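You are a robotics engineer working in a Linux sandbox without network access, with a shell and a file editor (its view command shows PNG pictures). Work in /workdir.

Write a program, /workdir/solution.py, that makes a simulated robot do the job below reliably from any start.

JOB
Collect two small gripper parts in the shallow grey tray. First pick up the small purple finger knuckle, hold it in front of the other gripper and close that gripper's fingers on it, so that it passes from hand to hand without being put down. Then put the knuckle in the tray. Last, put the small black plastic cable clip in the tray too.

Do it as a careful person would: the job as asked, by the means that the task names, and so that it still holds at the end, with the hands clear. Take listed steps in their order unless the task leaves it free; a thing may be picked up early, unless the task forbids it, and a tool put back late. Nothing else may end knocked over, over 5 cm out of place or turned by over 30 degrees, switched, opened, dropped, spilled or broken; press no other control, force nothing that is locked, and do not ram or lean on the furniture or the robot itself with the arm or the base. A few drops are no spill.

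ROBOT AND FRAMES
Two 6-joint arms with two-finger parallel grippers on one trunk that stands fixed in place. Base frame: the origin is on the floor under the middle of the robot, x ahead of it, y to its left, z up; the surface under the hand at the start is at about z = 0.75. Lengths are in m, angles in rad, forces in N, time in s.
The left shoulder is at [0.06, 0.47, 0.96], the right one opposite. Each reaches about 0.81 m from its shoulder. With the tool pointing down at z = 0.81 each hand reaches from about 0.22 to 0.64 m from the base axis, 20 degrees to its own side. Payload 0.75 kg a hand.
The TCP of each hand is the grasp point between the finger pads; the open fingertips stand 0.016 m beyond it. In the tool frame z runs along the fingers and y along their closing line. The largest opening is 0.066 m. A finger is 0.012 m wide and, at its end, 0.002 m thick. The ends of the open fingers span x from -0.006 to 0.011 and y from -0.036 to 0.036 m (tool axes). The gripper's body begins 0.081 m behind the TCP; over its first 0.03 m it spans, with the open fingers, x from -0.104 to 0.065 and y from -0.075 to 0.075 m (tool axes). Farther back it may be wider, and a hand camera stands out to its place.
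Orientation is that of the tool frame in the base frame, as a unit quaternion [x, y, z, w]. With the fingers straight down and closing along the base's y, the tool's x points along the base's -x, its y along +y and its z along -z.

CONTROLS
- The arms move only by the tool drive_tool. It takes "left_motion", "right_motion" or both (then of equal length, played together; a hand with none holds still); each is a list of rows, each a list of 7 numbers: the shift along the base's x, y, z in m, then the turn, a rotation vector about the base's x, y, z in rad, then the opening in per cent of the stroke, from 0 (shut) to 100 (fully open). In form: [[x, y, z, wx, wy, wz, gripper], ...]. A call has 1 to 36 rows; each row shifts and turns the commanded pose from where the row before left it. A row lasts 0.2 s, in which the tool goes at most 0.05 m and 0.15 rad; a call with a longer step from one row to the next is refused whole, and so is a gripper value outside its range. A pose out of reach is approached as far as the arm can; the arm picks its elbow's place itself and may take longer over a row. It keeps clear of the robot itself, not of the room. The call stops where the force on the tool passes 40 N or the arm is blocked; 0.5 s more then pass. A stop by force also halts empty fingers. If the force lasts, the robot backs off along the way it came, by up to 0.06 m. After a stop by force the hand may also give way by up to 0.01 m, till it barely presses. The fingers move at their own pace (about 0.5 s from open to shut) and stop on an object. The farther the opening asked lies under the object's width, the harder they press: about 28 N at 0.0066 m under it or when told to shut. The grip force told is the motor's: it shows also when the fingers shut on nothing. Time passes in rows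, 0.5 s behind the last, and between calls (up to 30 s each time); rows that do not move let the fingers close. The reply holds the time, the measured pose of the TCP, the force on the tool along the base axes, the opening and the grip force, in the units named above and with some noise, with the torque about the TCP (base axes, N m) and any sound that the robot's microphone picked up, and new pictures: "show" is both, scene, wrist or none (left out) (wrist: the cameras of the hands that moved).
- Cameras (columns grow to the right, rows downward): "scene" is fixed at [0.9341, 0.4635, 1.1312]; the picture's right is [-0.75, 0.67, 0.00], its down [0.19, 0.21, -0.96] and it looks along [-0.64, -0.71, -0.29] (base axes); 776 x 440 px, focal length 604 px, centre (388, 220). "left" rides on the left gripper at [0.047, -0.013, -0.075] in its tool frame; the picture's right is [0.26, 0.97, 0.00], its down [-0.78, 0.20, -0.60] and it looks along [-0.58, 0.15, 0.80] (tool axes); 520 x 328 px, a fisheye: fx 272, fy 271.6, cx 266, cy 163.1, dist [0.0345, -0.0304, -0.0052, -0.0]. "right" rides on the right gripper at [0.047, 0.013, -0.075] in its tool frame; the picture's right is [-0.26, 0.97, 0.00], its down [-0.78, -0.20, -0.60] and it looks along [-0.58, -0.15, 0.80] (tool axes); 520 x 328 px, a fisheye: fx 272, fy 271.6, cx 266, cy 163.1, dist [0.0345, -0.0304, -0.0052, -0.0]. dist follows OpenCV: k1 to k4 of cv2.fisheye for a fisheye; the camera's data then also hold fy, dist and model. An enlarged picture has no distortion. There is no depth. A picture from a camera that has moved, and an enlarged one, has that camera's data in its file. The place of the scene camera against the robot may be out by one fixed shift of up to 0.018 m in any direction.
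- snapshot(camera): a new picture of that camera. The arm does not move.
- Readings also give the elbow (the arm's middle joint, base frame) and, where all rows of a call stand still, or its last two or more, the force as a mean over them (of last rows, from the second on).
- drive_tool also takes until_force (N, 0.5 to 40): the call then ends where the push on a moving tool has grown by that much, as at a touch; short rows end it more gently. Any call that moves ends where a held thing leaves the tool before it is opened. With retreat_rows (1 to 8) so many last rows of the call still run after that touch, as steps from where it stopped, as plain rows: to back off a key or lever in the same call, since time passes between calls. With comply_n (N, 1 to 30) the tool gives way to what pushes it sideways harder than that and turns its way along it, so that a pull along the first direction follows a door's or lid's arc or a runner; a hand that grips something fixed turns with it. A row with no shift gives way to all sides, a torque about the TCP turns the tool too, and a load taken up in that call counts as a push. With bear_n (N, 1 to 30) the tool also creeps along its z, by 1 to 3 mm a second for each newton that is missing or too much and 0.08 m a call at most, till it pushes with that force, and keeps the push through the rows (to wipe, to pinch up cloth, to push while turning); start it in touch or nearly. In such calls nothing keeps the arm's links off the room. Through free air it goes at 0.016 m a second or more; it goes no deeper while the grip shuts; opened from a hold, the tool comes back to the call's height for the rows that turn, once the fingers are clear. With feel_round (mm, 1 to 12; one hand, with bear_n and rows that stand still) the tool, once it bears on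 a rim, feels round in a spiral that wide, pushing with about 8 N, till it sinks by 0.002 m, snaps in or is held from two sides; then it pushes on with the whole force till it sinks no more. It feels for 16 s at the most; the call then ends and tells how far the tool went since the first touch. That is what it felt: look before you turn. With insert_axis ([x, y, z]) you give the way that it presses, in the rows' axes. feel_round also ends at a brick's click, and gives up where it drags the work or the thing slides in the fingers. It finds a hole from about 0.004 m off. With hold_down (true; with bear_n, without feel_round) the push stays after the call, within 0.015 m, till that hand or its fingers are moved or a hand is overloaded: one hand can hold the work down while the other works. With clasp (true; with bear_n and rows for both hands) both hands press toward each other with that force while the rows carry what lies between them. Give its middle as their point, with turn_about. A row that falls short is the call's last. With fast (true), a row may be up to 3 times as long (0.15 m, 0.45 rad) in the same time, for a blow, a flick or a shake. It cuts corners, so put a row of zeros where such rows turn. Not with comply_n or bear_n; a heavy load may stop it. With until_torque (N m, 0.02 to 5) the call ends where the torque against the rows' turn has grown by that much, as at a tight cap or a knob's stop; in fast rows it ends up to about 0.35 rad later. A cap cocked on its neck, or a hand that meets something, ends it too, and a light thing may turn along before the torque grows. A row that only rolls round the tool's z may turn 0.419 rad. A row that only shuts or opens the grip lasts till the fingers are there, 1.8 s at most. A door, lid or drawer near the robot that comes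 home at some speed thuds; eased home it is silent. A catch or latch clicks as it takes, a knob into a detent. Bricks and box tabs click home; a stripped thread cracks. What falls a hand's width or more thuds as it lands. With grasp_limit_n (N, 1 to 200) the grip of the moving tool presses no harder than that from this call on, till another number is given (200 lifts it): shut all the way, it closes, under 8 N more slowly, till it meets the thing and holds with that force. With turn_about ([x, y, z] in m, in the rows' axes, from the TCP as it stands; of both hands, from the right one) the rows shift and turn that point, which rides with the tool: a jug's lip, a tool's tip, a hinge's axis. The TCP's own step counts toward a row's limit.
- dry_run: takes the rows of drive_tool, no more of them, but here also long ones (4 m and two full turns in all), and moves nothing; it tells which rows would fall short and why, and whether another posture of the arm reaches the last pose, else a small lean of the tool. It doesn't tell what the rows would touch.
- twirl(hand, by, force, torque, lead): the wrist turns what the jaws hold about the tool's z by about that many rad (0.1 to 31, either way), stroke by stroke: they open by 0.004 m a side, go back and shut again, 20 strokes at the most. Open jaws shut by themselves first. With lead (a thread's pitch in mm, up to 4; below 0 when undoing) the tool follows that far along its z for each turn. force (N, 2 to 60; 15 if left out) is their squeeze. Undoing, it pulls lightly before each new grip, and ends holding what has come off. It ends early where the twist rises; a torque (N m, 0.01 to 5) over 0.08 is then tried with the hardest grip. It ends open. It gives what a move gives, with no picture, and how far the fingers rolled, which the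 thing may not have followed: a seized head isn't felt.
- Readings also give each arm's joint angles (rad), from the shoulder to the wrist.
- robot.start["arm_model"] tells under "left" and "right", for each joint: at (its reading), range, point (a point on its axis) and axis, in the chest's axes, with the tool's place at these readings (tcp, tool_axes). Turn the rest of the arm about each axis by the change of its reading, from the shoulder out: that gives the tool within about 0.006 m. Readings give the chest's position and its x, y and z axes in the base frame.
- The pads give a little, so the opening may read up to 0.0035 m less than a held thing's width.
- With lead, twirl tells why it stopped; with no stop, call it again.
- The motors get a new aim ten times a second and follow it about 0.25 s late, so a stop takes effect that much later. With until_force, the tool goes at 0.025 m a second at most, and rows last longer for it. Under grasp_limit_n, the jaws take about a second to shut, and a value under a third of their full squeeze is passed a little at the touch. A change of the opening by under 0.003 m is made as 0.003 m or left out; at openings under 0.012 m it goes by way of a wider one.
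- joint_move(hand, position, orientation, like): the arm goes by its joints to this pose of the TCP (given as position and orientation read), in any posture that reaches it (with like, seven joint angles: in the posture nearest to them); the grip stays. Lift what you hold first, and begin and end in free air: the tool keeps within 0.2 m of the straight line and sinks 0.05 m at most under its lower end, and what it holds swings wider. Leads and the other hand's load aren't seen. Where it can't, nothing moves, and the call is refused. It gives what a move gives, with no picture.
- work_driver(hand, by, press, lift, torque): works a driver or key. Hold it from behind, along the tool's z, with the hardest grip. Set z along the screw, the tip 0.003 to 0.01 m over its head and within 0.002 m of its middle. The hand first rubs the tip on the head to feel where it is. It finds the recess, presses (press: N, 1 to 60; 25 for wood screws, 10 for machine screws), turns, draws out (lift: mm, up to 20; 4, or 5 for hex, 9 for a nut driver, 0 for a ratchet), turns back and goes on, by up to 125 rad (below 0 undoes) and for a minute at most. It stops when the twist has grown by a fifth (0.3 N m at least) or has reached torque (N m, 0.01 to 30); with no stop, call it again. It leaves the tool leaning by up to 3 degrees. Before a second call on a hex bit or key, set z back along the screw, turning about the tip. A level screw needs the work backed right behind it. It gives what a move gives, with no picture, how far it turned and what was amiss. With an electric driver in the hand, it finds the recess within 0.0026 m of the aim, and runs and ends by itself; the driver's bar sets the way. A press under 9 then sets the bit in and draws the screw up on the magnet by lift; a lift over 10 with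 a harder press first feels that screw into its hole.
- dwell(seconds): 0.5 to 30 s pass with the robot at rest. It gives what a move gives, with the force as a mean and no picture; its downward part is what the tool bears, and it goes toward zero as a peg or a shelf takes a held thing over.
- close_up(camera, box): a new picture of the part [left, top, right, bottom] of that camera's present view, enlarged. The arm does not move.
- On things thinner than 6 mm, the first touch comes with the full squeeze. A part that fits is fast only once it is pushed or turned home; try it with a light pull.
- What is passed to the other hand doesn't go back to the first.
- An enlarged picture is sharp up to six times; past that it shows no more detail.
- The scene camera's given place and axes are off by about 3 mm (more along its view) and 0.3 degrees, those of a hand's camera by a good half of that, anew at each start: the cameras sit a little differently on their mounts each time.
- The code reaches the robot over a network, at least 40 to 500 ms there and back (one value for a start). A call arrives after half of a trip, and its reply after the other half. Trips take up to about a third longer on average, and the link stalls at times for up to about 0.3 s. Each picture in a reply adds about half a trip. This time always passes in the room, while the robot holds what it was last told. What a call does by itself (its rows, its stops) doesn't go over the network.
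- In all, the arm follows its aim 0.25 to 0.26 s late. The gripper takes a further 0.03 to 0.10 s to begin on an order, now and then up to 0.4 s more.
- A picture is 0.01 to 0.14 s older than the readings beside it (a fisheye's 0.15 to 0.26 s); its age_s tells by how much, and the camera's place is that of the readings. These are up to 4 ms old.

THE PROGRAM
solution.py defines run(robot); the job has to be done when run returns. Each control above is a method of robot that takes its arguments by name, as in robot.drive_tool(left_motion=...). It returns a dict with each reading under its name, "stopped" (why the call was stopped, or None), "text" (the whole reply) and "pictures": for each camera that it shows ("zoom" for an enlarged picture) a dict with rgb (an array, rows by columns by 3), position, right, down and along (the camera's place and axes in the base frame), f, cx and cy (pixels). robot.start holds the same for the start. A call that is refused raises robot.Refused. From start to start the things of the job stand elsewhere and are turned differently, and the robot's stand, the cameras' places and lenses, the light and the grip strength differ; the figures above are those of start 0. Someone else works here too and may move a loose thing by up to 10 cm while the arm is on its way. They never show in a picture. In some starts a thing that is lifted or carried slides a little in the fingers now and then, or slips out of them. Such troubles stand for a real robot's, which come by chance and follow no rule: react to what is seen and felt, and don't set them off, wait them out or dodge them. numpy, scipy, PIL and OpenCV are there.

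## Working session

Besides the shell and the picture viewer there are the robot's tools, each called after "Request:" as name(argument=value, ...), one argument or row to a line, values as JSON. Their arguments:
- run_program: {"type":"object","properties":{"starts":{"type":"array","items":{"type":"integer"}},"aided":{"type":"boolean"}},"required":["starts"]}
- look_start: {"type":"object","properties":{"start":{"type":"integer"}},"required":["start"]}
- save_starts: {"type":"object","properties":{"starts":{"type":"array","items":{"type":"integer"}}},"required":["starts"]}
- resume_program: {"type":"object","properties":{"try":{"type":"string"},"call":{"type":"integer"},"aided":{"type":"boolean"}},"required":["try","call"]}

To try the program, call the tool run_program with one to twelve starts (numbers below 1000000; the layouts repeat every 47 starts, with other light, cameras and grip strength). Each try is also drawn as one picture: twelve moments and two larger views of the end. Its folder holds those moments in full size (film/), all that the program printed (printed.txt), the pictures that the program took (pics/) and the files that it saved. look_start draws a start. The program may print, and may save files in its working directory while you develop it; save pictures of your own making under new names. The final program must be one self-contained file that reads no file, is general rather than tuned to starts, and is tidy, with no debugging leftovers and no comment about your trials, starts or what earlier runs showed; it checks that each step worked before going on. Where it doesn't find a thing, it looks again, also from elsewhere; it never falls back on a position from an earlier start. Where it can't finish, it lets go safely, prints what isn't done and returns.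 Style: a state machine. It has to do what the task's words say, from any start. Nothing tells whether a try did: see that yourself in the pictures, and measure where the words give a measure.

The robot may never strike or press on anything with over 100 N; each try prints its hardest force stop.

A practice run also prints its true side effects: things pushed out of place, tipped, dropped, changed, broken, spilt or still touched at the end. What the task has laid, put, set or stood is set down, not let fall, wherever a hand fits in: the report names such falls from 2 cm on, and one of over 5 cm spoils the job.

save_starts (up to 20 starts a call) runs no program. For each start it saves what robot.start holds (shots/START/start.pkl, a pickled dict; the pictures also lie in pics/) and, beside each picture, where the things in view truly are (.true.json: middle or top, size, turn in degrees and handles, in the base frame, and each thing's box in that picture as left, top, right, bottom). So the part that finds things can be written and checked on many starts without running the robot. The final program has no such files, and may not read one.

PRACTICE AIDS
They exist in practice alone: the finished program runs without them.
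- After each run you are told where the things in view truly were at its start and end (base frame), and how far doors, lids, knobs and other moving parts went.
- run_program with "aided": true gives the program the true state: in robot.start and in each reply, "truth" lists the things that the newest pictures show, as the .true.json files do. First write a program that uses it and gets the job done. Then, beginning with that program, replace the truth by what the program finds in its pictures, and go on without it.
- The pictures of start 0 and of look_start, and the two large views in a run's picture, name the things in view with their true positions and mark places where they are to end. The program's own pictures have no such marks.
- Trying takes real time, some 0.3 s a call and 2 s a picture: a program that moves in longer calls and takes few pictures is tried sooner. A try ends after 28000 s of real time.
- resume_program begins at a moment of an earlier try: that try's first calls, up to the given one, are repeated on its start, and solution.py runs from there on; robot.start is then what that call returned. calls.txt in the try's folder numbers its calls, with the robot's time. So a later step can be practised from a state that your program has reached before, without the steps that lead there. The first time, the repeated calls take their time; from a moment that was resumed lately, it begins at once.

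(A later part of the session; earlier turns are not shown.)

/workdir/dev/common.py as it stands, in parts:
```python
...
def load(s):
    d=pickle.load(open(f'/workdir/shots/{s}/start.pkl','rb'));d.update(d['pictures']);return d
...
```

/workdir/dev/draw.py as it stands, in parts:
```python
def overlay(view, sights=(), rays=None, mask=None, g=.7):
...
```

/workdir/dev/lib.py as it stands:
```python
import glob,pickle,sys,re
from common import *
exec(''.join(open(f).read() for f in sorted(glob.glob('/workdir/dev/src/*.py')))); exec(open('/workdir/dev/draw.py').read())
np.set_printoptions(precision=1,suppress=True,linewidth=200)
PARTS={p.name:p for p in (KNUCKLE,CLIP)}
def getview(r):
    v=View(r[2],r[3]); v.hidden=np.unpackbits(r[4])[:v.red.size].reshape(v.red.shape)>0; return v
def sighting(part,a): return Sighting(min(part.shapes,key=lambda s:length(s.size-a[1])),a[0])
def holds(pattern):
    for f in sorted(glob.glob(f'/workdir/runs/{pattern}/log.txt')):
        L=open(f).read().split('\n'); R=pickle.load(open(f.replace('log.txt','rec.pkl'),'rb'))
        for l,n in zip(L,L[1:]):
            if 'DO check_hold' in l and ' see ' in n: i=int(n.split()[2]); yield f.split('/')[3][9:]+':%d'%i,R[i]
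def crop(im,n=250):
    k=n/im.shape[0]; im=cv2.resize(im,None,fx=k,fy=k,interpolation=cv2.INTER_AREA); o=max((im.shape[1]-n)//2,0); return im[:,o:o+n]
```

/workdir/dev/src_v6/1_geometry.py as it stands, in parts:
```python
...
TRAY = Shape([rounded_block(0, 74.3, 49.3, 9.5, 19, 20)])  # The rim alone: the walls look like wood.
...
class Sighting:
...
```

Request:
run_program(
  starts=[4743],
)

```text
start 4743: the program ran to its end; ended at 163 s after 83 calls; force stops 0; side effects: none; picture: runs/026_start4743/film.png
truly, at the start (base frame, m): small purple finger knuckle middle [0.47, -0.024, 0.756], turned 44.0 degrees; parts tray middle [0.636, -0.183, 0.76], turned -161.0 degrees; black cable clip middle [0.475, 0.029, 0.755], turned 100.0 degrees; large stepper motor shaft middle [0.346, -0.183, 0.809], turned to 0.0 degrees (shut 0.0, open 360.0); boom signal wire middle [0.585, -0.383, 0.98]; boom servo wire middle [0.597, -0.388, 0.966]; boom forearm middle [0.567, -0.458, 1.056], turned to 0.0 degrees (shut 0.0, open 25.0); large stepper motor middle [0.345, -0.179, 0.775], turned 110.0 degrees; boom video cable middle [0.631, -0.394, 0.98]; yellow motor strap middle [0.398, -0.188, 0.752], turned 63.0 degrees; boom upper link middle [0.562, -0.489, 0.987], turned to -0.0 degrees (shut 0.0, open 20.0); brown prototype board middle [0.4, -0.112, 0.752], turned 59.0 degrees; camera head middle [0.693, -0.314, 1.034], turned to 0.0 degrees (shut 0.0, open 40.0); camera head lead middle [0.676, -0.362, 1.01]; boom turntable middle [0.607, -0.399, 0.852], turned to -0.0 degrees (shut 0.0, open 20.0); lens focus ring middle [0.722, -0.277, 1.041], turned to 0.0 degrees (shut 0.0, open 120.0)
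truly, at the end (base frame, m): small purple finger knuckle middle [0.665, -0.176, 0.76], turned 24.0 degrees; parts tray middle [0.636, -0.183, 0.76], turned -161.0 degrees; black cable clip middle [0.604, -0.205, 0.759], turned -158.0 degrees; large stepper motor shaft middle [0.346, -0.183, 0.809], turned to 0.0 degrees (shut 0.0, open 360.0); large stepper motor middle [0.345, -0.179, 0.775], turned 110.0 degrees; boom signal wire middle [0.585, -0.383, 0.98]; boom forearm middle [0.567, -0.458, 1.056], turned to 0.0 degrees (shut 0.0, open 25.0); yellow motor strap middle [0.398, -0.188, 0.752], turned 63.0 degrees; boom servo wire middle [0.597, -0.388, 0.966]; boom upper link middle [0.562, -0.489, 0.987], turned to -0.0 degrees (shut 0.0, open 20.0); boom video cable middle [0.631, -0.394, 0.98]; brown prototype board middle [0.4, -0.112, 0.752], turned 59.0 degrees; boom turntable middle [0.607, -0.399, 0.852], turned to -0.0 degrees (shut 0.0, open 20.0); camera head lead middle [0.676, -0.362, 1.01]; short grey cable middle [0.605, -0.461, 0.812]; camera head middle [0.693, -0.314, 1.034], turned to 0.0 degrees (shut 0.0, open 40.0)
truly, parts that move: large stepper motor shaft turns from 0 (shut) to 360 (open) degrees: 0 at the start, 0 to 0 on the way, 0 at the end; boom forearm turns from 0 (shut) to 25 (open) degrees: 0 at the start, 0 to 0 on the way, 0 at the end; boom upper link turns from 0 (shut) to 20 (open) degrees: -0 at the start, -0 to -0 on the way, -0 at the end; camera head turns from 0 (shut) to 40 (open) degrees: 0 at the start, 0 to 0 on the way, 0 at the end; boom turntable turns from 0 (shut) to 20 (open) degrees: -0 at the start, -0 to -0 on the way, -0 at the end; lens focus ring turns from 0 (shut) to 120 (open) degrees: 0 at the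 start, 0 to 0 on the way, 0 at the end; press lever turns from 0 (shut) to 125 (open) degrees: -0 at the start, -0 to -0 on the way, -0 at the end
Done: the knuckle has passed from hand to hand, and it and the clip lie in the tray.
```

```bash
cd /workdir; grep -n "cable clip" runs/026_start4743/log.txt | head -20; sed -n 74,100p runs/025_start4743/calls.txt | cut -c1-150; grep -n "STATE\|cable clip\|!!" runs/025_start4743/log.txt | head -30
```

```text
65:106.7   see 17 recognise cable clip NONE (0.5s)
66:106.7   see 18 recognise cable clip m0.87 [464.3  40.  746.6] tilt 0 yaw 100 sh12 (0.1s)
69:118.0   see 19 recognise cable clip m0.88 [477.3  30.6 754.7] tilt 1 yaw 102 sh12 (0.1s)
70:118.0  DO take right cable clip   
72:121.2   see 20 follow cable clip m0.95 [475.8  30.6 754.5] tilt 2 yaw 102 sh12 (0.1s)
74:126.0   see 21 follow cable clip m0.95 [475.4  31.1 754.2] tilt 2 yaw 102 sh12 (0.0s)
81:138.8  DO check_hold right cable clip
82:138.8   see 22 follow cable clip m0.93 [ 572.  -209.3  901.8] tilt 42 yaw -151 sh12 (0.0s)
91:152.4  DO lies_in_tray cable clip
94:154.8     True {'knuckle': array([30.8, -3.2, 10.5]), 'cable clip': array([-39.9, -10.9,  10.4])}
98:154.8     True {'cable clip': array([-39.9, -10.9,  10.4]), 'knuckle': array([30.7, -3.3, 10.5])}
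99:154.8  DO lies_in_tray cable clip
101:154.8     True {'knuckle': array([30.7, -3.3, 10.5]), 'cable clip': array([-39.7, -10.8,  10.4])}
74 145.5 s drive_tool
75 145.8 s close_up
76 150.0 s drive_tool
77 151.7 s drive_tool
78 153.1 s drive_tool
79 154.3 s drive_tool
80 154.7 s snapshot
81 155.3 s snapshot
82 156.0 s snapshot
83 156.5 s close_up
84 161.1 s drive_tool
85 163.3 s drive_tool
86 163.6 s close_up
87 167.7 s drive_tool
88 168.9 s drive_tool
89 170.2 s drive_tool
90 171.6 s drive_tool
91 171.9 s snapshot
92 172.6 s snapshot
93 173.3 s snapshot
94 173.8 s close_up
95 174.9 s close_up
96 176.7 s drive_tool
97 184.8 s drive_tool
98 192.8 s drive_tool
99 194.3 s drive_tool
100 196.3 s drive_tool
1:  0.0 STATE survey
6:  0.0 STATE pick_knuckle
23: 36.9 STATE hand_over
47: 81.7 STATE place_knuckle
66:115.1 STATE pick_clip
67:115.1   see 18 recognise cable clip NONE (0.5s)
68:115.1   see 19 recognise cable clip m0.87 [464.2  40.  746.6] tilt 0 yaw 100 sh12 (0.2s)
71:126.0   see 20 recognise cable clip m0.89 [477.3  30.6 754.8] tilt 1 yaw 102 sh12 (0.2s)
72:126.0  DO take right cable clip   
74:129.2   see 21 follow cable clip NONE (0.0s)
75:129.2 !! take the cable clip is no longer where it was
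76:129.2 !! pick_clip the cable clip is no longer where it was
77:129.2 STATE recover
81:135.5 STATE pick_clip
82:135.5   see 22 recognise cable clip NONE (0.5s)
83:135.5   see 23 recognise cable clip m0.86 [508.1 120.2 748.2] tilt 1 yaw 67 sh12 (0.1s)
85:145.5   see 24 recognise cable clip m0.87 [507.2 113.3 751.3] tilt 3 yaw 68 sh12 (0.1s)
86:145.5 !! pick_clip the right hand cannot get at the cable clip
87:145.5 STATE recover
88:145.5 STATE pick_clip
89:145.5  DO lies_in_tray cable clip
95:154.3   see 27 recognise cable clip m0.91 [502.5 106.6 746.8] tilt 1 yaw 70 sh12 (0.2s)
98:163.3   see 28 recognise cable clip m0.87 [507.1 114.2 751.6] tilt 2 yaw 69 sh12 (0.2s)
99:163.3 !! pick_clip the right hand cannot get at the cable clip
100:163.3 STATE recover
101:163.3 STATE pick_clip
102:163.3  DO lies_in_tray cable clip
108:171.6   see 31 recognise cable clip NONE (0.5s)
109:171.6   see 32 recognise cable clip m0.86 [508.2 120.  748.3] tilt 1 yaw 67 sh12 (0.2s)
112:196.3   see 33 recognise cable clip m0.86 [508.2 112.9 751.1] tilt 3 yaw 68 sh12 (0.2s)
```

Request:
run_program(
  starts=[4,25,30,43],
  aided=true,
)

```text
start 4: the program ran to its end; ended at 282 s after 144 calls; force stops 0; side effects: none; picture: runs/027_start4/film.png
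truly, at the start (base frame, m): small purple finger knuckle middle [0.412, -0.055, 0.756], turned 43.0 degrees; parts tray middle [0.586, -0.235, 0.76], turned 135.0 degrees; black cable clip middle [0.334, -0.128, 0.755], turned 171.0 degrees; large stepper motor shaft middle [0.346, -0.233, 0.809], turned to 0.0 degrees (shut 0.0, open 360.0); large stepper motor middle [0.345, -0.229, 0.775], turned 110.0 degrees; boom signal wire middle [0.585, -0.433, 0.98]; yellow motor strap middle [0.398, -0.238, 0.752], turned 63.0 degrees; boom servo wire middle [0.597, -0.438, 0.966]; boom forearm middle [0.567, -0.508, 1.056], turned to 0.0 degrees (shut 0.0, open 25.0); boom upper link middle [0.562, -0.539, 0.987], turned to -0.0 degrees (shut 0.0, open 20.0); brown prototype board middle [0.4, -0.162, 0.752], turned 59.0 degrees; boom video cable middle [0.631, -0.444, 0.98]; boom turntable middle [0.607, -0.449, 0.852], turned to -0.0 degrees (shut 0.0, open 20.0); camera head lead middle [0.676, -0.412, 1.01]; camera head middle [0.693, -0.364, 1.034], turned to 0.0 degrees (shut 0.0, open 40.0); short grey cable middle [0.605, -0.511, 0.812]
truly, at the end (base frame, m): small purple finger knuckle middle [0.614, -0.256, 0.76], turned 18.0 degrees; parts tray middle [0.586, -0.235, 0.76], turned 135.0 degrees; black cable clip middle [0.565, -0.225, 0.759], turned 25.0 degrees; large stepper motor shaft middle [0.346, -0.233, 0.809], turned to 0.0 degrees (shut 0.0, open 360.0); large stepper motor middle [0.345, -0.229, 0.775], turned 110.0 degrees; yellow motor strap middle [0.398, -0.238, 0.752], turned 63.0 degrees; boom signal wire middle [0.585, -0.433, 0.98]; brown prototype board middle [0.4, -0.162, 0.752], turned 59.0 degrees; boom servo wire middle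 [0.597, -0.438, 0.966]; boom forearm middle [0.567, -0.508, 1.056], turned to 0.0 degrees (shut 0.0, open 25.0); boom upper link middle [0.562, -0.539, 0.987], turned to -0.0 degrees (shut 0.0, open 20.0); boom video cable middle [0.631, -0.444, 0.98]; boom turntable middle [0.607, -0.449, 0.852], turned to -0.0 degrees (shut 0.0, open 20.0); camera head lead middle [0.676, -0.412, 1.01]; camera head middle [0.693, -0.364, 1.034], turned to 0.0 degrees (shut 0.0, open 40.0); short grey cable middle [0.605, -0.511, 0.812]
truly, parts that move: large stepper motor shaft turns from 0 (shut) to 360 (open) degrees: 0 at the start, 0 to 0 on the way, 0 at the end; boom forearm turns from 0 (shut) to 25 (open) degrees: 0 at the start, 0 to 0 on the way, 0 at the end; boom upper link turns from 0 (shut) to 20 (open) degrees: -0 at the start, -0 to -0 on the way, -0 at the end; boom turntable turns from 0 (shut) to 20 (open) degrees: -0 at the start, -0 to -0 on the way, -0 at the end; camera head turns from 0 (shut) to 40 (open) degrees: 0 at the start, 0 to 0 on the way, 0 at the end; press ram slides from 0 (shut) to 34 (open) mm: 0 at the start, 0 to 0 on the way, 0 at the end; lens focus ring turns from 0 (shut) to 120 (open) degrees: 0 at the start, 0 to 0 on the way, 0 at the end
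practice: both relays forced
hand_over: the knuckle is set down for the left hand to begin with
place_clip: the clip is set down for the right hand to take to the tray
Done: the knuckle has passed from hand to hand, and it and the clip lie in the tray.

start 25: the program ran to its end; ended at 302 s after 135 calls; force stops 0; side effects: none; picture: runs/027_start25/film.png
truly, at the start (base frame, m): small purple finger knuckle middle [0.289, -0.01, 0.756], turned -83.0 degrees; parts tray middle [0.62, -0.203, 0.76], turned 80.0 degrees; black cable clip middle [0.354, -0.063, 0.755], turned 86.0 degrees; boom signal wire middle [0.535, -0.483, 0.98]; boom servo wire middle [0.547, -0.488, 0.966]; large stepper motor shaft middle [0.296, -0.283, 0.809], turned to 0.0 degrees (shut 0.0, open 360.0); boom video cable middle [0.581, -0.494, 0.98]; camera head middle [0.643, -0.414, 1.034], turned to 0.0 degrees (shut 0.0, open 40.0); camera head lead middle [0.626, -0.462, 1.01]; boom forearm middle [0.517, -0.558, 1.056], turned to 0.0 degrees (shut 0.0, open 25.0); large stepper motor middle [0.295, -0.279, 0.775], turned 110.0 degrees; yellow motor strap middle [0.348, -0.288, 0.752], turned 63.0 degrees; boom turntable middle [0.557, -0.499, 0.852], turned to -0.0 degrees (shut 0.0, open 20.0); lens focus ring middle [0.672, -0.377, 1.041], turned to 0.0 degrees (shut 0.0, open 120.0); boom upper link middle [0.512, -0.589, 0.987], turned to -0.0 degrees (shut 0.0, open 20.0); brown prototype board middle [0.35, -0.212, 0.752], turned 59.0 degrees
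truly, at the end (base frame, m): small purple finger knuckle middle [0.631, -0.165, 0.76], turned -141.0 degrees; parts tray middle [0.621, -0.203, 0.76], turned 80.0 degrees; black cable clip middle [0.616, -0.227, 0.759], turned -154.0 degrees; large stepper motor shaft middle [0.296, -0.283, 0.809], turned to 0.0 degrees (shut 0.0, open 360.0); large stepper motor middle [0.295, -0.279, 0.775], turned 110.0 degrees; yellow motor strap middle [0.348, -0.288, 0.752], turned 63.0 degrees; brown prototype board middle [0.35, -0.212, 0.752], turned 59.0 degrees; boom signal wire middle [0.535, -0.483, 0.98]; boom servo wire middle [0.547, -0.488, 0.966]; press lever middle [0.616, 0.38, 1.031], turned to -0.0 degrees (shut 0.0, open 125.0); boom forearm middle [0.517, -0.558, 1.056], turned to 0.0 degrees (shut 0.0, open 25.0); boom video cable middle [0.581, -0.494, 0.98]; boom upper link middle [0.512, -0.589, 0.987], turned to -0.0 degrees (shut 0.0, open 20.0); boom turntable middle [0.557, -0.499, 0.852], turned to -0.0 degrees (shut 0.0, open 20.0); camera head middle [0.643, -0.414, 1.034], turned to 0.0 degrees (shut 0.0, open 40.0); lens focus ring middle [0.672, -0.377, 1.041], turned to 0.0 degrees (shut 0.0, open 120.0)
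truly, parts that move: large stepper motor shaft turns from 0 (shut) to 360 (open) degrees: 0 at the start, 0 to 0 on the way, 0 at the end; camera head turns from 0 (shut) to 40 (open) degrees: 0 at the start, 0 to 0 on the way, 0 at the end; boom forearm turns from 0 (shut) to 25 (open) degrees: 0 at the start, 0 to 0 on the way, 0 at the end; boom turntable turns from 0 (shut) to 20 (open) degrees: -0 at the start, -0 to -0 on the way, -0 at the end; lens focus ring turns from 0 (shut) to 120 (open) degrees: 0 at the start, 0 to 0 on the way, 0 at the end; boom upper link turns from 0 (shut) to 20 (open) degrees: -0 at the start, -0 to -0 on the way, -0 at the end; press lever turns from 0 (shut) to 125 (open) degrees: -0 at the start, -0 to -0 on the way, -0 at the end; press ram slides from 0 (shut) to 34 (open) mm: 0 at the start, 0 to 0 on the way, 0 at the end
practice: both relays forced
hand_over: the knuckle is set down for the left hand to begin with
place_clip: the clip is set down for the right hand to take to the tray
Done: the knuckle has passed from hand to hand, and it and the clip lie in the tray.

start 30: the program ran to its end; ended at 259 s after 149 calls; force stops 0; side effects: none; picture: runs/027_start30/film.png
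truly, at the start (base frame, m): small purple finger knuckle middle [0.297, 0.048, 0.756], turned -1.0 degrees; parts tray middle [0.603, -0.129, 0.76], turned 32.0 degrees; black cable clip middle [0.376, 0.0, 0.755], turned 6.0 degrees; large stepper motor shaft middle [0.346, -0.233, 0.809], turned to 0.0 degrees (shut 0.0, open 360.0); large stepper motor middle [0.345, -0.229, 0.775], turned 110.0 degrees; brown prototype board middle [0.4, -0.162, 0.752], turned 59.0 degrees; yellow motor strap middle [0.398, -0.238, 0.752], turned 63.0 degrees; boom signal wire middle [0.585, -0.433, 0.98]; boom servo wire middle [0.597, -0.438, 0.966]; boom forearm middle [0.567, -0.508, 1.056], turned to 0.0 degrees (shut 0.0, open 25.0); camera head middle [0.693, -0.364, 1.034], turned to 0.0 degrees (shut 0.0, open 40.0); boom video cable middle [0.631, -0.444, 0.98]; lens focus ring middle [0.722, -0.327, 1.041], turned to 0.0 degrees (shut 0.0, open 120.0); camera head lead middle [0.676, -0.412, 1.01]
truly, at the end (base frame, m): small purple finger knuckle middle [0.643, -0.097, 0.76], turned 25.0 degrees; parts tray middle [0.6, -0.124, 0.76], turned 33.0 degrees; black cable clip middle [0.568, -0.142, 0.759], turned -146.0 degrees; large stepper motor shaft middle [0.346, -0.233, 0.809], turned to 0.0 degrees (shut 0.0, open 360.0); large stepper motor middle [0.345, -0.229, 0.775], turned 110.0 degrees; yellow motor strap middle [0.398, -0.238, 0.752], turned 63.0 degrees; boom signal wire middle [0.585, -0.433, 0.98]; brown prototype board middle [0.4, -0.162, 0.752], turned 59.0 degrees; boom servo wire middle [0.597, -0.438, 0.966]; boom forearm middle [0.567, -0.508, 1.056], turned to 0.0 degrees (shut 0.0, open 25.0); boom upper link middle [0.562, -0.539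, 0.987], turned to -0.0 degrees (shut 0.0, open 20.0); boom video cable middle [0.631, -0.444, 0.98]; boom turntable middle [0.607, -0.449, 0.852], turned to -0.0 degrees (shut 0.0, open 20.0); camera head lead middle [0.676, -0.412, 1.01]; camera head middle [0.693, -0.364, 1.034], turned to 0.0 degrees (shut 0.0, open 40.0); black base cable middle [0.598, -0.535, 0.781]
truly, parts that move: large stepper motor shaft turns from 0 (shut) to 360 (open) degrees: 0 at the start, 0 to 0 on the way, 0 at the end; boom forearm turns from 0 (shut) to 25 (open) degrees: 0 at the start, 0 to 0 on the way, 0 at the end; camera head turns from 0 (shut) to 40 (open) degrees: 0 at the start, 0 to 0 on the way, 0 at the end; lens focus ring turns from 0 (shut) to 120 (open) degrees: 0 at the start, 0 to 0 on the way, 0 at the end; boom turntable turns from 0 (shut) to 20 (open) degrees: -0 at the start, -0 to -0 on the way, -0 at the end; press lever turns from 0 (shut) to 125 (open) degrees: -0 at the start, -0 to -0 on the way, -0 at the end; boom upper link turns from 0 (shut) to 20 (open) degrees: -0 at the start, -0 to -0 on the way, -0 at the end; press ram slides from 0 (shut) to 34 (open) mm: 0 at the start, 0 to 0 on the way, 0 at the end
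practice: both relays forced
hand_over: the knuckle is set down for the left hand to begin with
place_clip: the clip is set down for the right hand to take to the tray
Done: the knuckle has passed from hand to hand, and it and the clip lie in the tray.

start 43: the program ran to its end; ended at 338 s after 158 calls; force stops 0; side effects: none; picture: runs/027_start43/film.png
truly, at the start (base frame, m): small purple finger knuckle middle [0.47, -0.024, 0.756], turned 44.0 degrees; parts tray middle [0.636, -0.183, 0.76], turned -161.0 degrees; black cable clip middle [0.475, 0.029, 0.755], turned 100.0 degrees; large stepper motor shaft middle [0.346, -0.183, 0.809], turned to 0.0 degrees (shut 0.0, open 360.0); large stepper motor middle [0.345, -0.179, 0.775], turned 110.0 degrees; brown prototype board middle [0.4, -0.112, 0.752], turned 59.0 degrees; yellow motor strap middle [0.398, -0.188, 0.752], turned 63.0 degrees; boom signal wire middle [0.585, -0.383, 0.98]; boom servo wire middle [0.597, -0.388, 0.966]; boom video cable middle [0.631, -0.394, 0.98]; boom forearm middle [0.567, -0.458, 1.056], turned to 0.0 degrees (shut 0.0, open 25.0); camera head middle [0.693, -0.314, 1.034], turned to 0.0 degrees (shut 0.0, open 40.0); boom turntable middle [0.607, -0.399, 0.852], turned to -0.0 degrees (shut 0.0, open 20.0); camera head lead middle [0.676, -0.362, 1.01]; boom upper link middle [0.562, -0.489, 0.987], turned to -0.0 degrees (shut 0.0, open 20.0); lens focus ring middle [0.722, -0.277, 1.041], turned to 0.0 degrees (shut 0.0, open 120.0)
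truly, at the end (base frame, m): small purple finger knuckle middle [0.653, -0.179, 0.76], turned 23.0 degrees; parts tray middle [0.637, -0.182, 0.76], turned -161.0 degrees; black cable clip middle [0.608, -0.197, 0.76], turned -157.0 degrees; large stepper motor shaft middle [0.346, -0.183, 0.809], turned to 0.0 degrees (shut 0.0, open 360.0); large stepper motor middle [0.345, -0.179, 0.775], turned 110.0 degrees; boom signal wire middle [0.585, -0.383, 0.98]; yellow motor strap middle [0.398, -0.188, 0.752], turned 63.0 degrees; boom forearm middle [0.567, -0.458, 1.056], turned to 0.0 degrees (shut 0.0, open 25.0); boom servo wire middle [0.597, -0.388, 0.966]; boom upper link middle [0.562, -0.489, 0.987], turned to -0.0 degrees (shut 0.0, open 20.0); boom video cable middle [0.631, -0.394, 0.98]; boom turntable middle [0.607, -0.399, 0.852], turned to -0.0 degrees (shut 0.0, open 20.0); brown prototype board middle [0.4, -0.112, 0.752], turned 59.0 degrees; short grey cable middle [0.605, -0.461, 0.812]; camera head lead middle [0.676, -0.362, 1.01]; camera head middle [0.693, -0.314, 1.034], turned to 0.0 degrees (shut 0.0, open 40.0)
truly, parts that move: large stepper motor shaft turns from 0 (shut) to 360 (open) degrees: 0 at the start, 0 to 0 on the way, 0 at the end; boom forearm turns from 0 (shut) to 25 (open) degrees: 0 at the start, 0 to 0 on the way, 0 at the end; camera head turns from 0 (shut) to 40 (open) degrees: 0 at the start, 0 to 0 on the way, 0 at the end; boom turntable turns from 0 (shut) to 20 (open) degrees: -0 at the start, -0 to -0 on the way, -0 at the end; boom upper link turns from 0 (shut) to 20 (open) degrees: -0 at the start, -0 to -0 on the way, -0 at the end; lens focus ring turns from 0 (shut) to 120 (open) degrees: 0 at the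 start, 0 to 0 on the way, 0 at the end
practice: both relays forced
hand_over: the knuckle is set down for the left hand to begin with
place_clip: the clip is set down for the right hand to take to the tray
pick_clip: the cable clip is no longer where it was
place_clip: the part has slipped from the right hand
Done: the knuckle has passed from hand to hand, and it and the clip lie in the tray.
```

```bash
cd /workdir; sed -n '/STATE pick_clip/,$p' runs/027_start43/log.txt | cut -c1-170; echo; sed -n '/STATE place_knuckle/,/STATE pick_clip/p' runs/027_start30/log.txt | cut -c1-170;  tail -32 runs/027_start30/log.txt | cut -c1-170
```

```text
162.8 STATE pick_clip
162.8   see 21 recognise cable clip m0.88 [470.8  33.8 755.8] tilt 1 yaw 100 sh12 (0.1s)
171.8   right move [ 300.8 -331.   980. ] tilt 0 err [-0.2 -1.6 -0.1] 0.3deg n 1 F [3.8 1.8 1.8]
171.8   right travel [ 300.8 -331.   980. ] tilt 0 err [-0.2 -1.6 -0.1] 0.3deg n 1 F [3.8 1.8 1.8]
178.1   left move [463.9  73.7 820.6] tilt 15 err [ 0.2 -0.9 -0.1] 0.2deg n 1 F [ 6.2 -5.  -0.5]
178.1   left travel [463.9  73.7 820.6] tilt 15 err [ 0.2 -0.9 -0.1] 0.2deg n 1 F [ 6.2 -5.  -0.5]
178.1   see 22 recognise cable clip m0.89 [472.1  31.  755.7] tilt 1 yaw 100 sh12 (0.1s)
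178.1  DO take left cable clip   
185.6   left move [470.7  42.7 782.5] tilt 16 err [0.1 1.1 0.1] 0.1deg n 3 F [ 3.6 -3.  -0.9]
185.6   see 23 follow cable clip m0.96 [473.7  31.4 756. ] tilt 2 yaw 100 sh12 (0.0s)
190.7   left move [473.   34.9 753.9] tilt 16 err [ 0.6 -1.1  0.4] 0.1deg n 2 F [-12.4  11.3  -0.2]
190.7   see 24 follow cable clip m0.96 [474.8  31.5 756.1] tilt 2 yaw 100 sh12 (0.0s)
193.2   left grip 15 -> 14.8
194.9   left grip 0 -> 11.7
194.9    held [-3.   0.  -0.5] x [ 96.6  -0.1 -25.9] None
197.7   left move [472.9  33.9 794.9] tilt 16 err [ 1.1 -1.7 -1.8] 0.2deg n 1 F [-3.9  3.4 -2.1]
197.7 STATE place_clip
197.7  DO put_back left
205.0   left move [300.8 331.  980. ] tilt 0 err [-0.1  0.4 -1.2] 0.3deg n 1 F [ 1.7 -3.4 -0.9]
205.0   left travel [300.8 331.  980. ] tilt 0 err [-0.1  0.4 -1.2] 0.3deg n 1 F [ 1.7 -3.4 -0.9]
212.5   left move [400.    0.  794.5] tilt 15 err [ 2.7 -2.3  1.4] 0.6deg n 1 F [  8.5 -10.7  -0.2]
212.5   left travel [400.    0.  794.5] tilt 15 err [ 2.7 -2.3  1.4] 0.6deg n 1 F [  8.5 -10.7  -0.2]
215.6   left move [400.    0.  754.5] tilt 15 err [-1.5  2.6  1.2] 0.3deg n 1 F [-4.2  4.6  0.1]
217.7   left grip 25 -> 25.4
220.4   left move [398.4   2.6 795.5] tilt 15 err [ 0.1 -0.9 -1.8] 0.4deg n 1 F [  7.7 -11.2  -1.2]
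223.0   left grip 66 -> 65.5
223.0 !! place_clip the clip is set down for the right hand to take to the tray
223.0 STATE recover
223.0 STATE pick_clip
223.0   see 25 recognise cable clip m0.88 [390.6   2.6 754.2] tilt 0 yaw 126 sh12 (0.1s)
231.8   left move [300.8 331.  980. ] tilt 0 err [-1.5 -0.2  0.5] 0.4deg n 1 F [-1.6  2.1 -2.5]
231.8   left travel [300.8 331.  980. ] tilt 0 err [-1.5 -0.2  0.5] 0.4deg n 1 F [-1.6  2.1 -2.5]
239.1   right move [397.5 -15.8 825.9] tilt 6 err [2.1 2.2 1.6] 0.6deg n 1 F [12.8 15.9 -0.2]
239.1   right travel [397.5 -15.8 825.9] tilt 6 err [2.1 2.2 1.6] 0.6deg n 1 F [12.8 15.9 -0.2]
239.1   see 26 recognise cable clip m0.90 [397.9  -3.2 757.3] tilt 2 yaw 128 sh12 (0.1s)
239.1  DO take right cable clip   
242.3   right move [393.7  -2.3 785.1] tilt 7 err [-0.4 -1.9 -0.2] 0.2deg n 1 F [11.2 14.4 -1.2]
242.3   see 27 follow cable clip NONE (0.0s)
242.3 !! take the cable clip is no longer where it was
242.3 !! pick_clip the cable clip is no longer where it was
242.3 STATE recover
244.5   right grip 28 -> 28.9
247.0   right move [391.5 -10.4 834.4] tilt 7 err [1.1 1.8 0.8] 0.4deg n 1 F [11.8 16.   1.2]
248.8   right grip 66 -> 65.9
248.8 STATE pick_clip
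248.8   see 28 recognise cable clip m0.88 [394.5  86.4 754.5] tilt 1 yaw 121 sh12 (0.1s)
253.9   right travel [403.4  36.7 806.8] tilt 36 err [-1.7  0.3 -1.2] 1.2deg n 1 F [ 1.5  3.5 -2. ]
253.9   see 29 recognise cable clip m0.85 [399.3  77.  756.7] tilt 3 yaw 122 sh12 (0.1s)
253.9  DO take right cable clip   
259.0   right move [396.3  68.4 783.4] tilt 31 err [0.7 0.9 0.9] 0.3deg n 2 F [11.9 13.7 -2.9]
259.0   see 30 follow cable clip m0.93 [399.5  77.2 757.8] tilt 4 yaw 122 sh12 (0.0s)
262.2   right move [395.8  84.  758.5] tilt 30 err [-0.9 -0.5 -0.8] 0.2deg n 1 F [11.  14.  -1.6]
262.2   see 31 follow cable clip m0.90 [399.   77.5 757.9] tilt 5 yaw 121 sh12 (0.1s)
264.7   right grip 15 -> 14.8
266.4   right grip 0 -> 11.7
266.4    held [ 6.8 -1.  -2.7] x [-85.2  19.2  48.7] None
269.3   right move [394.   83.5 798.3] tilt 30 err [ 0.8  1.2 -0.8] 0.3deg n 1 F [ -7.1 -10.   -1. ]
269.3 STATE place_clip
271.6   STOP stopped in row 6 (right hand): the held thing left the tool; the commanded pose is now the measured one | time_s: 271.6 left_position: [0.3035, 0.3298, 0.997
271.6   right travel [ 557.7 -220.1  926.6] tilt 10 err [-132.8  272.9  -80.9] 76.7deg n 1 F [-16.  -18.4   1.5]
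271.6 !! place_clip the part has slipped from the right hand
271.6 STATE recover
273.3   right grip 28 -> 28.1
275.9   right move [423.3  32.7 889.7] tilt 28 err [ -0.7   1.4 -10. ] 0.7deg n 1 F [7.9 9.6 0.8]
277.6   right grip 66 -> 65.9
277.6 STATE pick_clip
277.6   see 32 recognise cable clip m0.82 [393.   75.4 752.9] tilt 0 yaw -5 sh10 (0.4s)
284.7   right travel [384.6  63.9 830.3] tilt 26 err [-0.  -4.  -3.7] 2.9deg n 1 F [ -5.5 -11.7  -3.7]
284.7   see 33 recognise cable clip m0.85 [405.5  68.3 761.3] tilt 2 yaw -3 sh10 (0.4s)
284.7  DO take right cable clip   
288.1   right move [396.7  63.9 785.7] tilt 32 err [-1.6 -0.9  1.6] 0.3deg n 1 F [-5.  -9.3 -2. ]
288.1   see 34 follow cable clip m0.96 [403.4  68.9 761.1] tilt 2 yaw -3 sh10 (0.1s)
295.4   right move [409.9  68.8 760.1] tilt 32 err [-0.8 -1.5 -2.4] 0.3deg n 3 F [-2.  -2.6 -1. ]
295.4   see 35 follow cable clip m0.72 [403.4  68.7 760.5] tilt 2 yaw -3 sh10 (0.0s)
297.7   right grip 13 -> 12.1
299.2   right grip 0 -> 8.6
299.2    held [-4.7 -1.  -3.5] x [85.4 17.5 49.1] None
302.1   right move [409.3  68.5 799.9] tilt 32 err [ 0.6  1.2 -2.9] 0.2deg n 1 F [ 8.7 21.  -3.1]
302.1 STATE place_clip
310.1   right travel [ 585.5 -206.1  871.1] tilt 10 err [-0.1  3.8  0.6] 3.8deg n 1 F [ 2.4  2.2 -3.2]
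310.1  DO check_hold right cable clip
310.1   see 36 follow cable clip m0.95 [ 587.6 -201.   876. ] tilt 37 yaw -156 sh10 (0.0s)
310.1    held [-3.   0.1 -3.9] x [86.   3.3 51. ] 0.0038835968801157776
310.1   see 37 recognise_tray  m0.61 [ 636.1 -179.8  772.2] tilt 1 yaw 21 sh99 (0.1s)
314.0   right move [ 596.7 -195.1  842.4] tilt 10 err [-0.7 -1.4  1.7] 0.2deg n 1 F [17.1  9.   0.7]
314.0   see 38 recognise_tray  m0.44 [ 635.8 -180.2  772.4] tilt 1 yaw 21 sh99 (0.1s)
318.9   right move [ 596.4 -195.4  762.5] tilt 10 err [-0.7 -1.5  3.8] 0.6deg n 1 F [11.6  5.6  0.1]
320.4   right grip 23 -> 22.2
323.1   right move [ 595.7 -196.6  805.7] tilt 11 err [-0.4  0.4 -1.7] 0.5deg n 1 F [13.5  6.3 -0.6]
324.9   right grip 66 -> 65.9
324.9  DO lies_in_tray cable clip
327.2   right travel [ 584.9 -206.   871.1] tilt 10 err [0.6 1.9 1.1] 0.3deg n 1 F [7.1 4.  0.1]
327.2   see 39 recognise_tray  m0.87 [ 636.6 -179.5  772.2] tilt 1 yaw 21 sh99 (0.1s)
327.2     True {'knuckle': array([18.5, -1.9, 10.4]), 'cable clip': array([-32.6,  -2.7,  10.5])}
327.2 STATE check
327.2  DO lies_in_tray knuckle
330.1   right travel [ 571.9 -212.4  898.9] tilt 10 err [2.  0.7 2.3] 0.3deg n 1 F [ 1.4  0.9 -0.9]
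330.1   see 40 recognise_tray  m1.00 [ 637.1 -179.9  771.9] tilt 1 yaw 21 sh99 (0.1s)
330.1     True {'cable clip': array([-32.6,  -2.7,  10.5]), 'knuckle': array([19.4, -2. , 10.4])}
330.1  DO lies_in_tray cable clip
330.1   see 41 recognise_tray  m1.00 [ 637.1 -179.9  771.8] tilt 1 yaw 21 sh99 (0.1s)
330.1     True {'knuckle': array([19.4, -2. , 10.4]), 'cable clip': array([-34.5,  -3.2,  10.5])}
337.7   right move [ 300.8 -331.   980. ] tilt 0 err [ 0.  -2.   0.9] 0.3deg n 1 F [-3.6 -2.4 -3.4]
337.7   right travel [ 300.8 -331.   980. ] tilt 0 err [ 0.  -2.   0.9] 0.3deg n 1 F [-3.6 -2.4 -3.4]

114.7 STATE place_knuckle
121.1   right travel [ 543.4 -170.1  898.9] tilt 10 err [-1.6 -0.5 -3.9] 3.4deg n 1 F [-11.2  -7.5   0.6]
121.1  DO check_hold right knuckle
121.1   see 17 follow knuckle m0.95 [ 553.3 -165.7  893.7] tilt 155 yaw -159 sh14 (0.1s)
121.1    held [-12.   -2.1   2.7] x [ 83.3  18.5 -52.1] 0.005154414607151245
121.1   see 18 recognise_tray  m0.56 [ 599.5 -130.7  765.8] tilt 1 yaw 31 sh99 (0.1s)
126.5   right move [ 615.5 -118.8  795.8] tilt 25 err [-1.9 -0.1 -1.7] 0.4deg n 2 F [-11.2  -7.4   0.1]
126.5   see 19 recognise_tray  m0.35 [ 610.4 -126.2  767.1] tilt 1 yaw 31 sh99 (0.2s)
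128.5   right move [ 626.4 -114.5  797. ] tilt 25 err [-0.2  1.3 -1. ] 0.3deg n 1 F [16.8 10.1 -0.2]
128.5   see 20 recognise_tray  m0.33 [ 628.1 -115.2  766.5] tilt 1 yaw 31 sh99 (0.2s)
130.4   right move [ 627.1 -114.1  796.3] tilt 25 err [ 0.1 -0.4  0.2] 0.3deg n 1 F [12.7  8.5 -0.3]
130.4   see 21 recognise_tray  m0.31 [ 628.1 -114.9  766.6] tilt 1 yaw 31 sh99 (0.2s)
134.5   right move [ 644.1 -103.1  756.4] tilt 25 err [-3.1 -1.  -1.4] 0.5deg n 2 F [-13.5  -8.6   3. ]
136.3   right grip 27 -> 27.2
140.8   right move [ 627.7 -113.1  795.9] tilt 25 err [1.6 2.1 1.6] 0.3deg n 2 F [20.9 12.5 -1.2]
142.7   right grip 66 -> 66.0
142.7  DO lies_in_tray knuckle
146.7   right move [ 556.8 -159.4  892. ] tilt 15 err [ 0.7 -0.8  0.8] 0.4deg n 1 F [-10.   -6.   -3.8]
146.7   right travel [ 556.8 -159.4  892. ] tilt 15 err [ 0.7 -0.8  0.8] 0.4deg n 1 F [-10.   -6.   -3.8]
146.7   see 22 recognise_tray  m0.71 [ 597.1 -125.6  766.2] tilt 2 yaw 32 sh99 (0.1s)
146.7     True {'knuckle': array([52.5, -1.1, 11.8])}
146.7 STATE pick_clip
223.9   right move [398.3  -6.5 751.6] tilt 11 err [-0.1 -0.9 -0.8] 0.2deg n 2 F [ -9.1 -10.9  -1.4]
223.9   see 31 follow cable clip m0.82 [396.6  -3.3 754. ] tilt 2 yaw -56 sh12 (0.0s)
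225.3   right grip 15 -> 15.0
226.7   right grip 0 -> 11.6
226.7    held [-3.7 -0.  -0.5] x [ 98.5  -0.2 -17.2] None
229.1   right move [398.6  -6.3 792.7] tilt 11 err [-0.2  0.6 -2.3] 0.4deg n 1 F [ 5.6  8.3 -1. ]
229.1 STATE place_clip
234.3   right travel [ 522.4 -173.2  926.6] tilt 10 err [2.5 2.3 2.1] 2.1deg n 1 F [ 2.5  1.3 -1.5]
234.3  DO check_hold right cable clip
234.3   see 32 follow cable clip m0.92 [ 529.5 -168.6  928.1] tilt 2 yaw -147 sh12 (0.1s)
234.3    held [-4.9 -0.5  1.4] x [ 99.    0.5 -14.4] 0.002627394645231289
234.3   see 33 recognise_tray  m0.60 [ 596.3 -125.7  764.6] tilt 1 yaw 32 sh99 (0.1s)
239.5   right move [ 564.4 -144.8  819.2] tilt 15 err [ 2.  -0.4  1.7] 0.3deg n 2 F [-11.4  -7.3  -1.9]
239.5   see 34 recognise_tray  m0.43 [ 598.6 -126.8  766.5] tilt 1 yaw 31 sh99 (0.2s)
242.9   right move [ 566.5 -145.8  761.6] tilt 15 err [-2.1 -0.9  1. ] 0.4deg n 1 F [ 0.5 -0.1  0.1]
244.5   right grip 26 -> 25.6
246.9   right move [ 564.5 -146.6  802.8] tilt 15 err [ 0.8  0.7 -0.4] 0.2deg n 1 F [5.5 3.8 0.3]
249.2   right grip 66 -> 65.6
249.2  DO lies_in_tray cable clip
251.6   right travel [ 523.9 -174.3  926.6] tilt 10 err [3.5 2.9 2.3] 0.4deg n 1 F [ 1.7  1.4 -0.7]
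251.6   see 35 recognise_tray  m1.00 [ 595.9 -125.4  764.3] tilt 2 yaw 32 sh99 (0.1s)
251.6     True {'knuckle': array([52.5, -1.1, 11.8]), 'cable clip': array([-38.4,   2. ,   9.7])}
251.6 STATE check
251.6  DO lies_in_tray knuckle
253.6   right travel [ 534.4 -164.6  898.9] tilt 10 err [-1.1 -0.6 -1.4] 0.2deg n 1 F [ 1.3  2.4 -2.5]
253.6   see 36 recognise_tray  m1.00 [ 596.6 -126.5  764.8] tilt 2 yaw 32 sh99 (0.1s)
253.6     True {'cable clip': array([-38.4,   2. ,   9.7]), 'knuckle': array([53.3, -0.9, 11.6])}
253.6  DO lies_in_tray cable clip
253.6   see 37 recognise_tray  m1.00 [ 596.8 -126.3  765. ] tilt 2 yaw 32 sh99 (0.1s)
253.6     True {'knuckle': array([53.3, -0.9, 11.6]), 'cable clip': array([-38.4,   2.1,   9.7])}
259.4   right move [ 300.8 -331.   980. ] tilt 0 err [-0.5 -0.4 -0.2] 0.1deg n 1 F [ 0.  -0.2 -1.7]
259.4   right travel [ 300.8 -331.   980. ] tilt 0 err [-0.5 -0.4 -0.2] 0.1deg n 1 F [ 0.  -0.2 -1.7]
```

View /workdir/runs/027_start43/film.png

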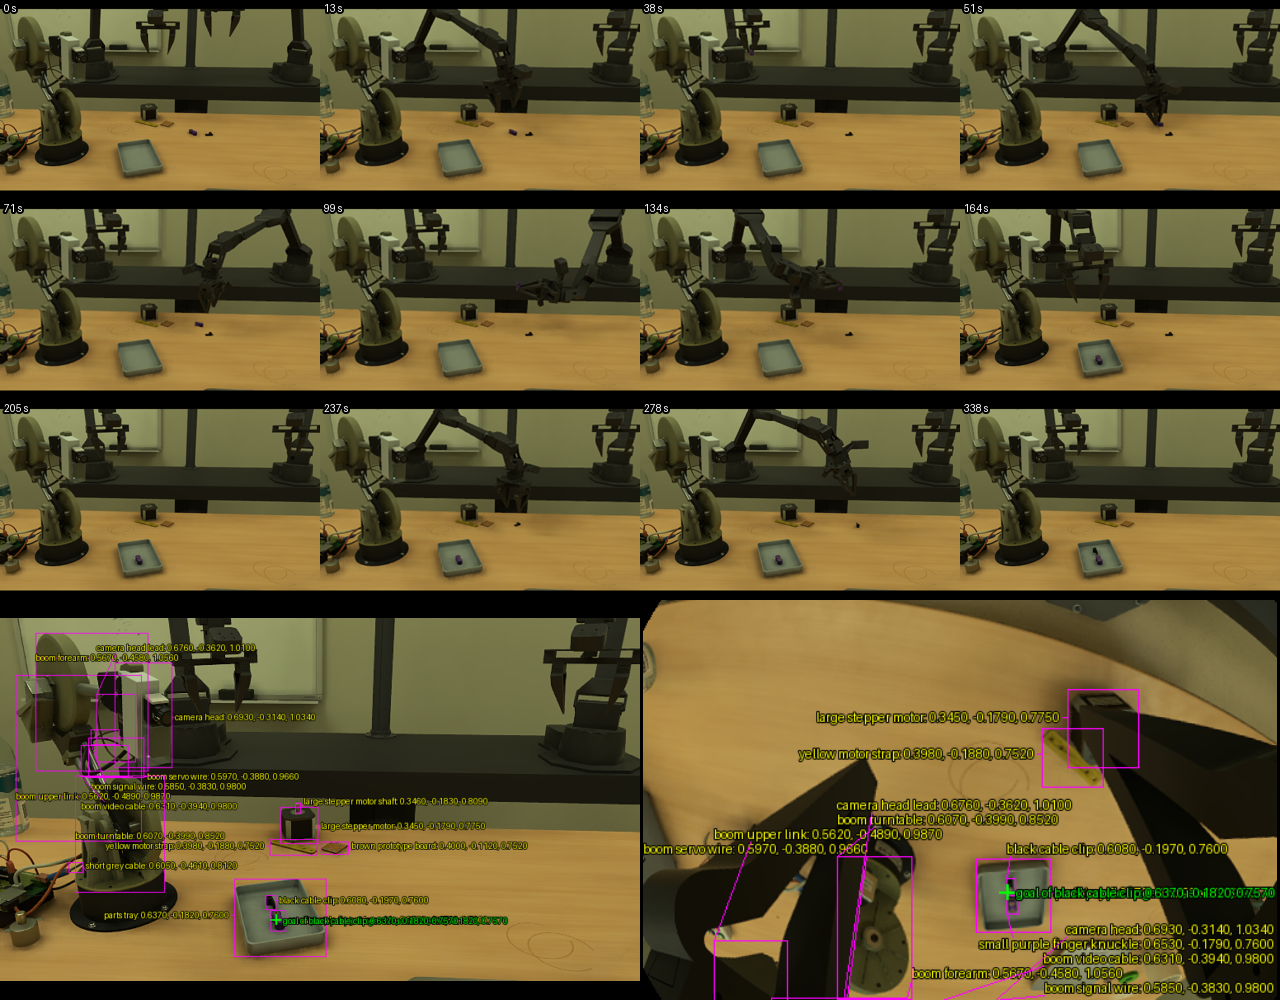

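```bash
cd /workdir/dev; cat > t26.py <<'EOF'
from lib import *
R=pickle.load(open('/workdir/runs/027_start30/rec.pkl','rb'))
ims=[]
for i in (18,19,20,21):
    r=R[i]; v=getview(r); s=Sighting(TRAY,r[6])
    im=overlay(v,[s]); ims.append(cv2.resize(im,(900,int(900*im.shape[0]/im.shape[1]))))
cv2.imwrite('/workdir/view/tray30.png',np.vstack([np.hstack(ims[:2]),np.hstack(ims[2:])])[...,::-1])
EOF
python t26.py; cat draw.py
```

```text
def overlay(view, sights=(), rays=None, mask=None, g=.7):
    im=np.ascontiguousarray((255*(np.clip(view.rgb,0,255)/255.)**g).astype(np.uint8))
    if mask is not None: im[mask]=(im[mask]*.7+[0,0,70]).astype(np.uint8)
    for s in sights:
        if s is None: continue
        for P in s.shape.pieces:
            u=view.pixels(transform(s.pose,P))-.5
            if view.distortion is not None:
                W=transform(s.pose,P); i=cv2.convexHull(u.astype(np.float32),returnPoints=False)[:,0]; a=W[i]; b=np.roll(a,-1,0)
                u=view.pixels((a[:,None]+np.linspace(0,1,8)[:,None]*(b-a)[:,None]).reshape(-1,3))-.5
                cv2.polylines(im,[np.round(u*16).astype(np.int32)],True,(0,255,0),1,cv2.LINE_AA,4)
            else: cv2.polylines(im,[cv2.convexHull(np.round(u*16).astype(np.int32))],True,(0,255,0),1,cv2.LINE_AA,4)
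    if rays is not None:
        for u in view.pixels(view.origin+rays): cv2.circle(im,tuple(np.round(u-.5).astype(int)),0,(255,0,0),-1)
    return im
```

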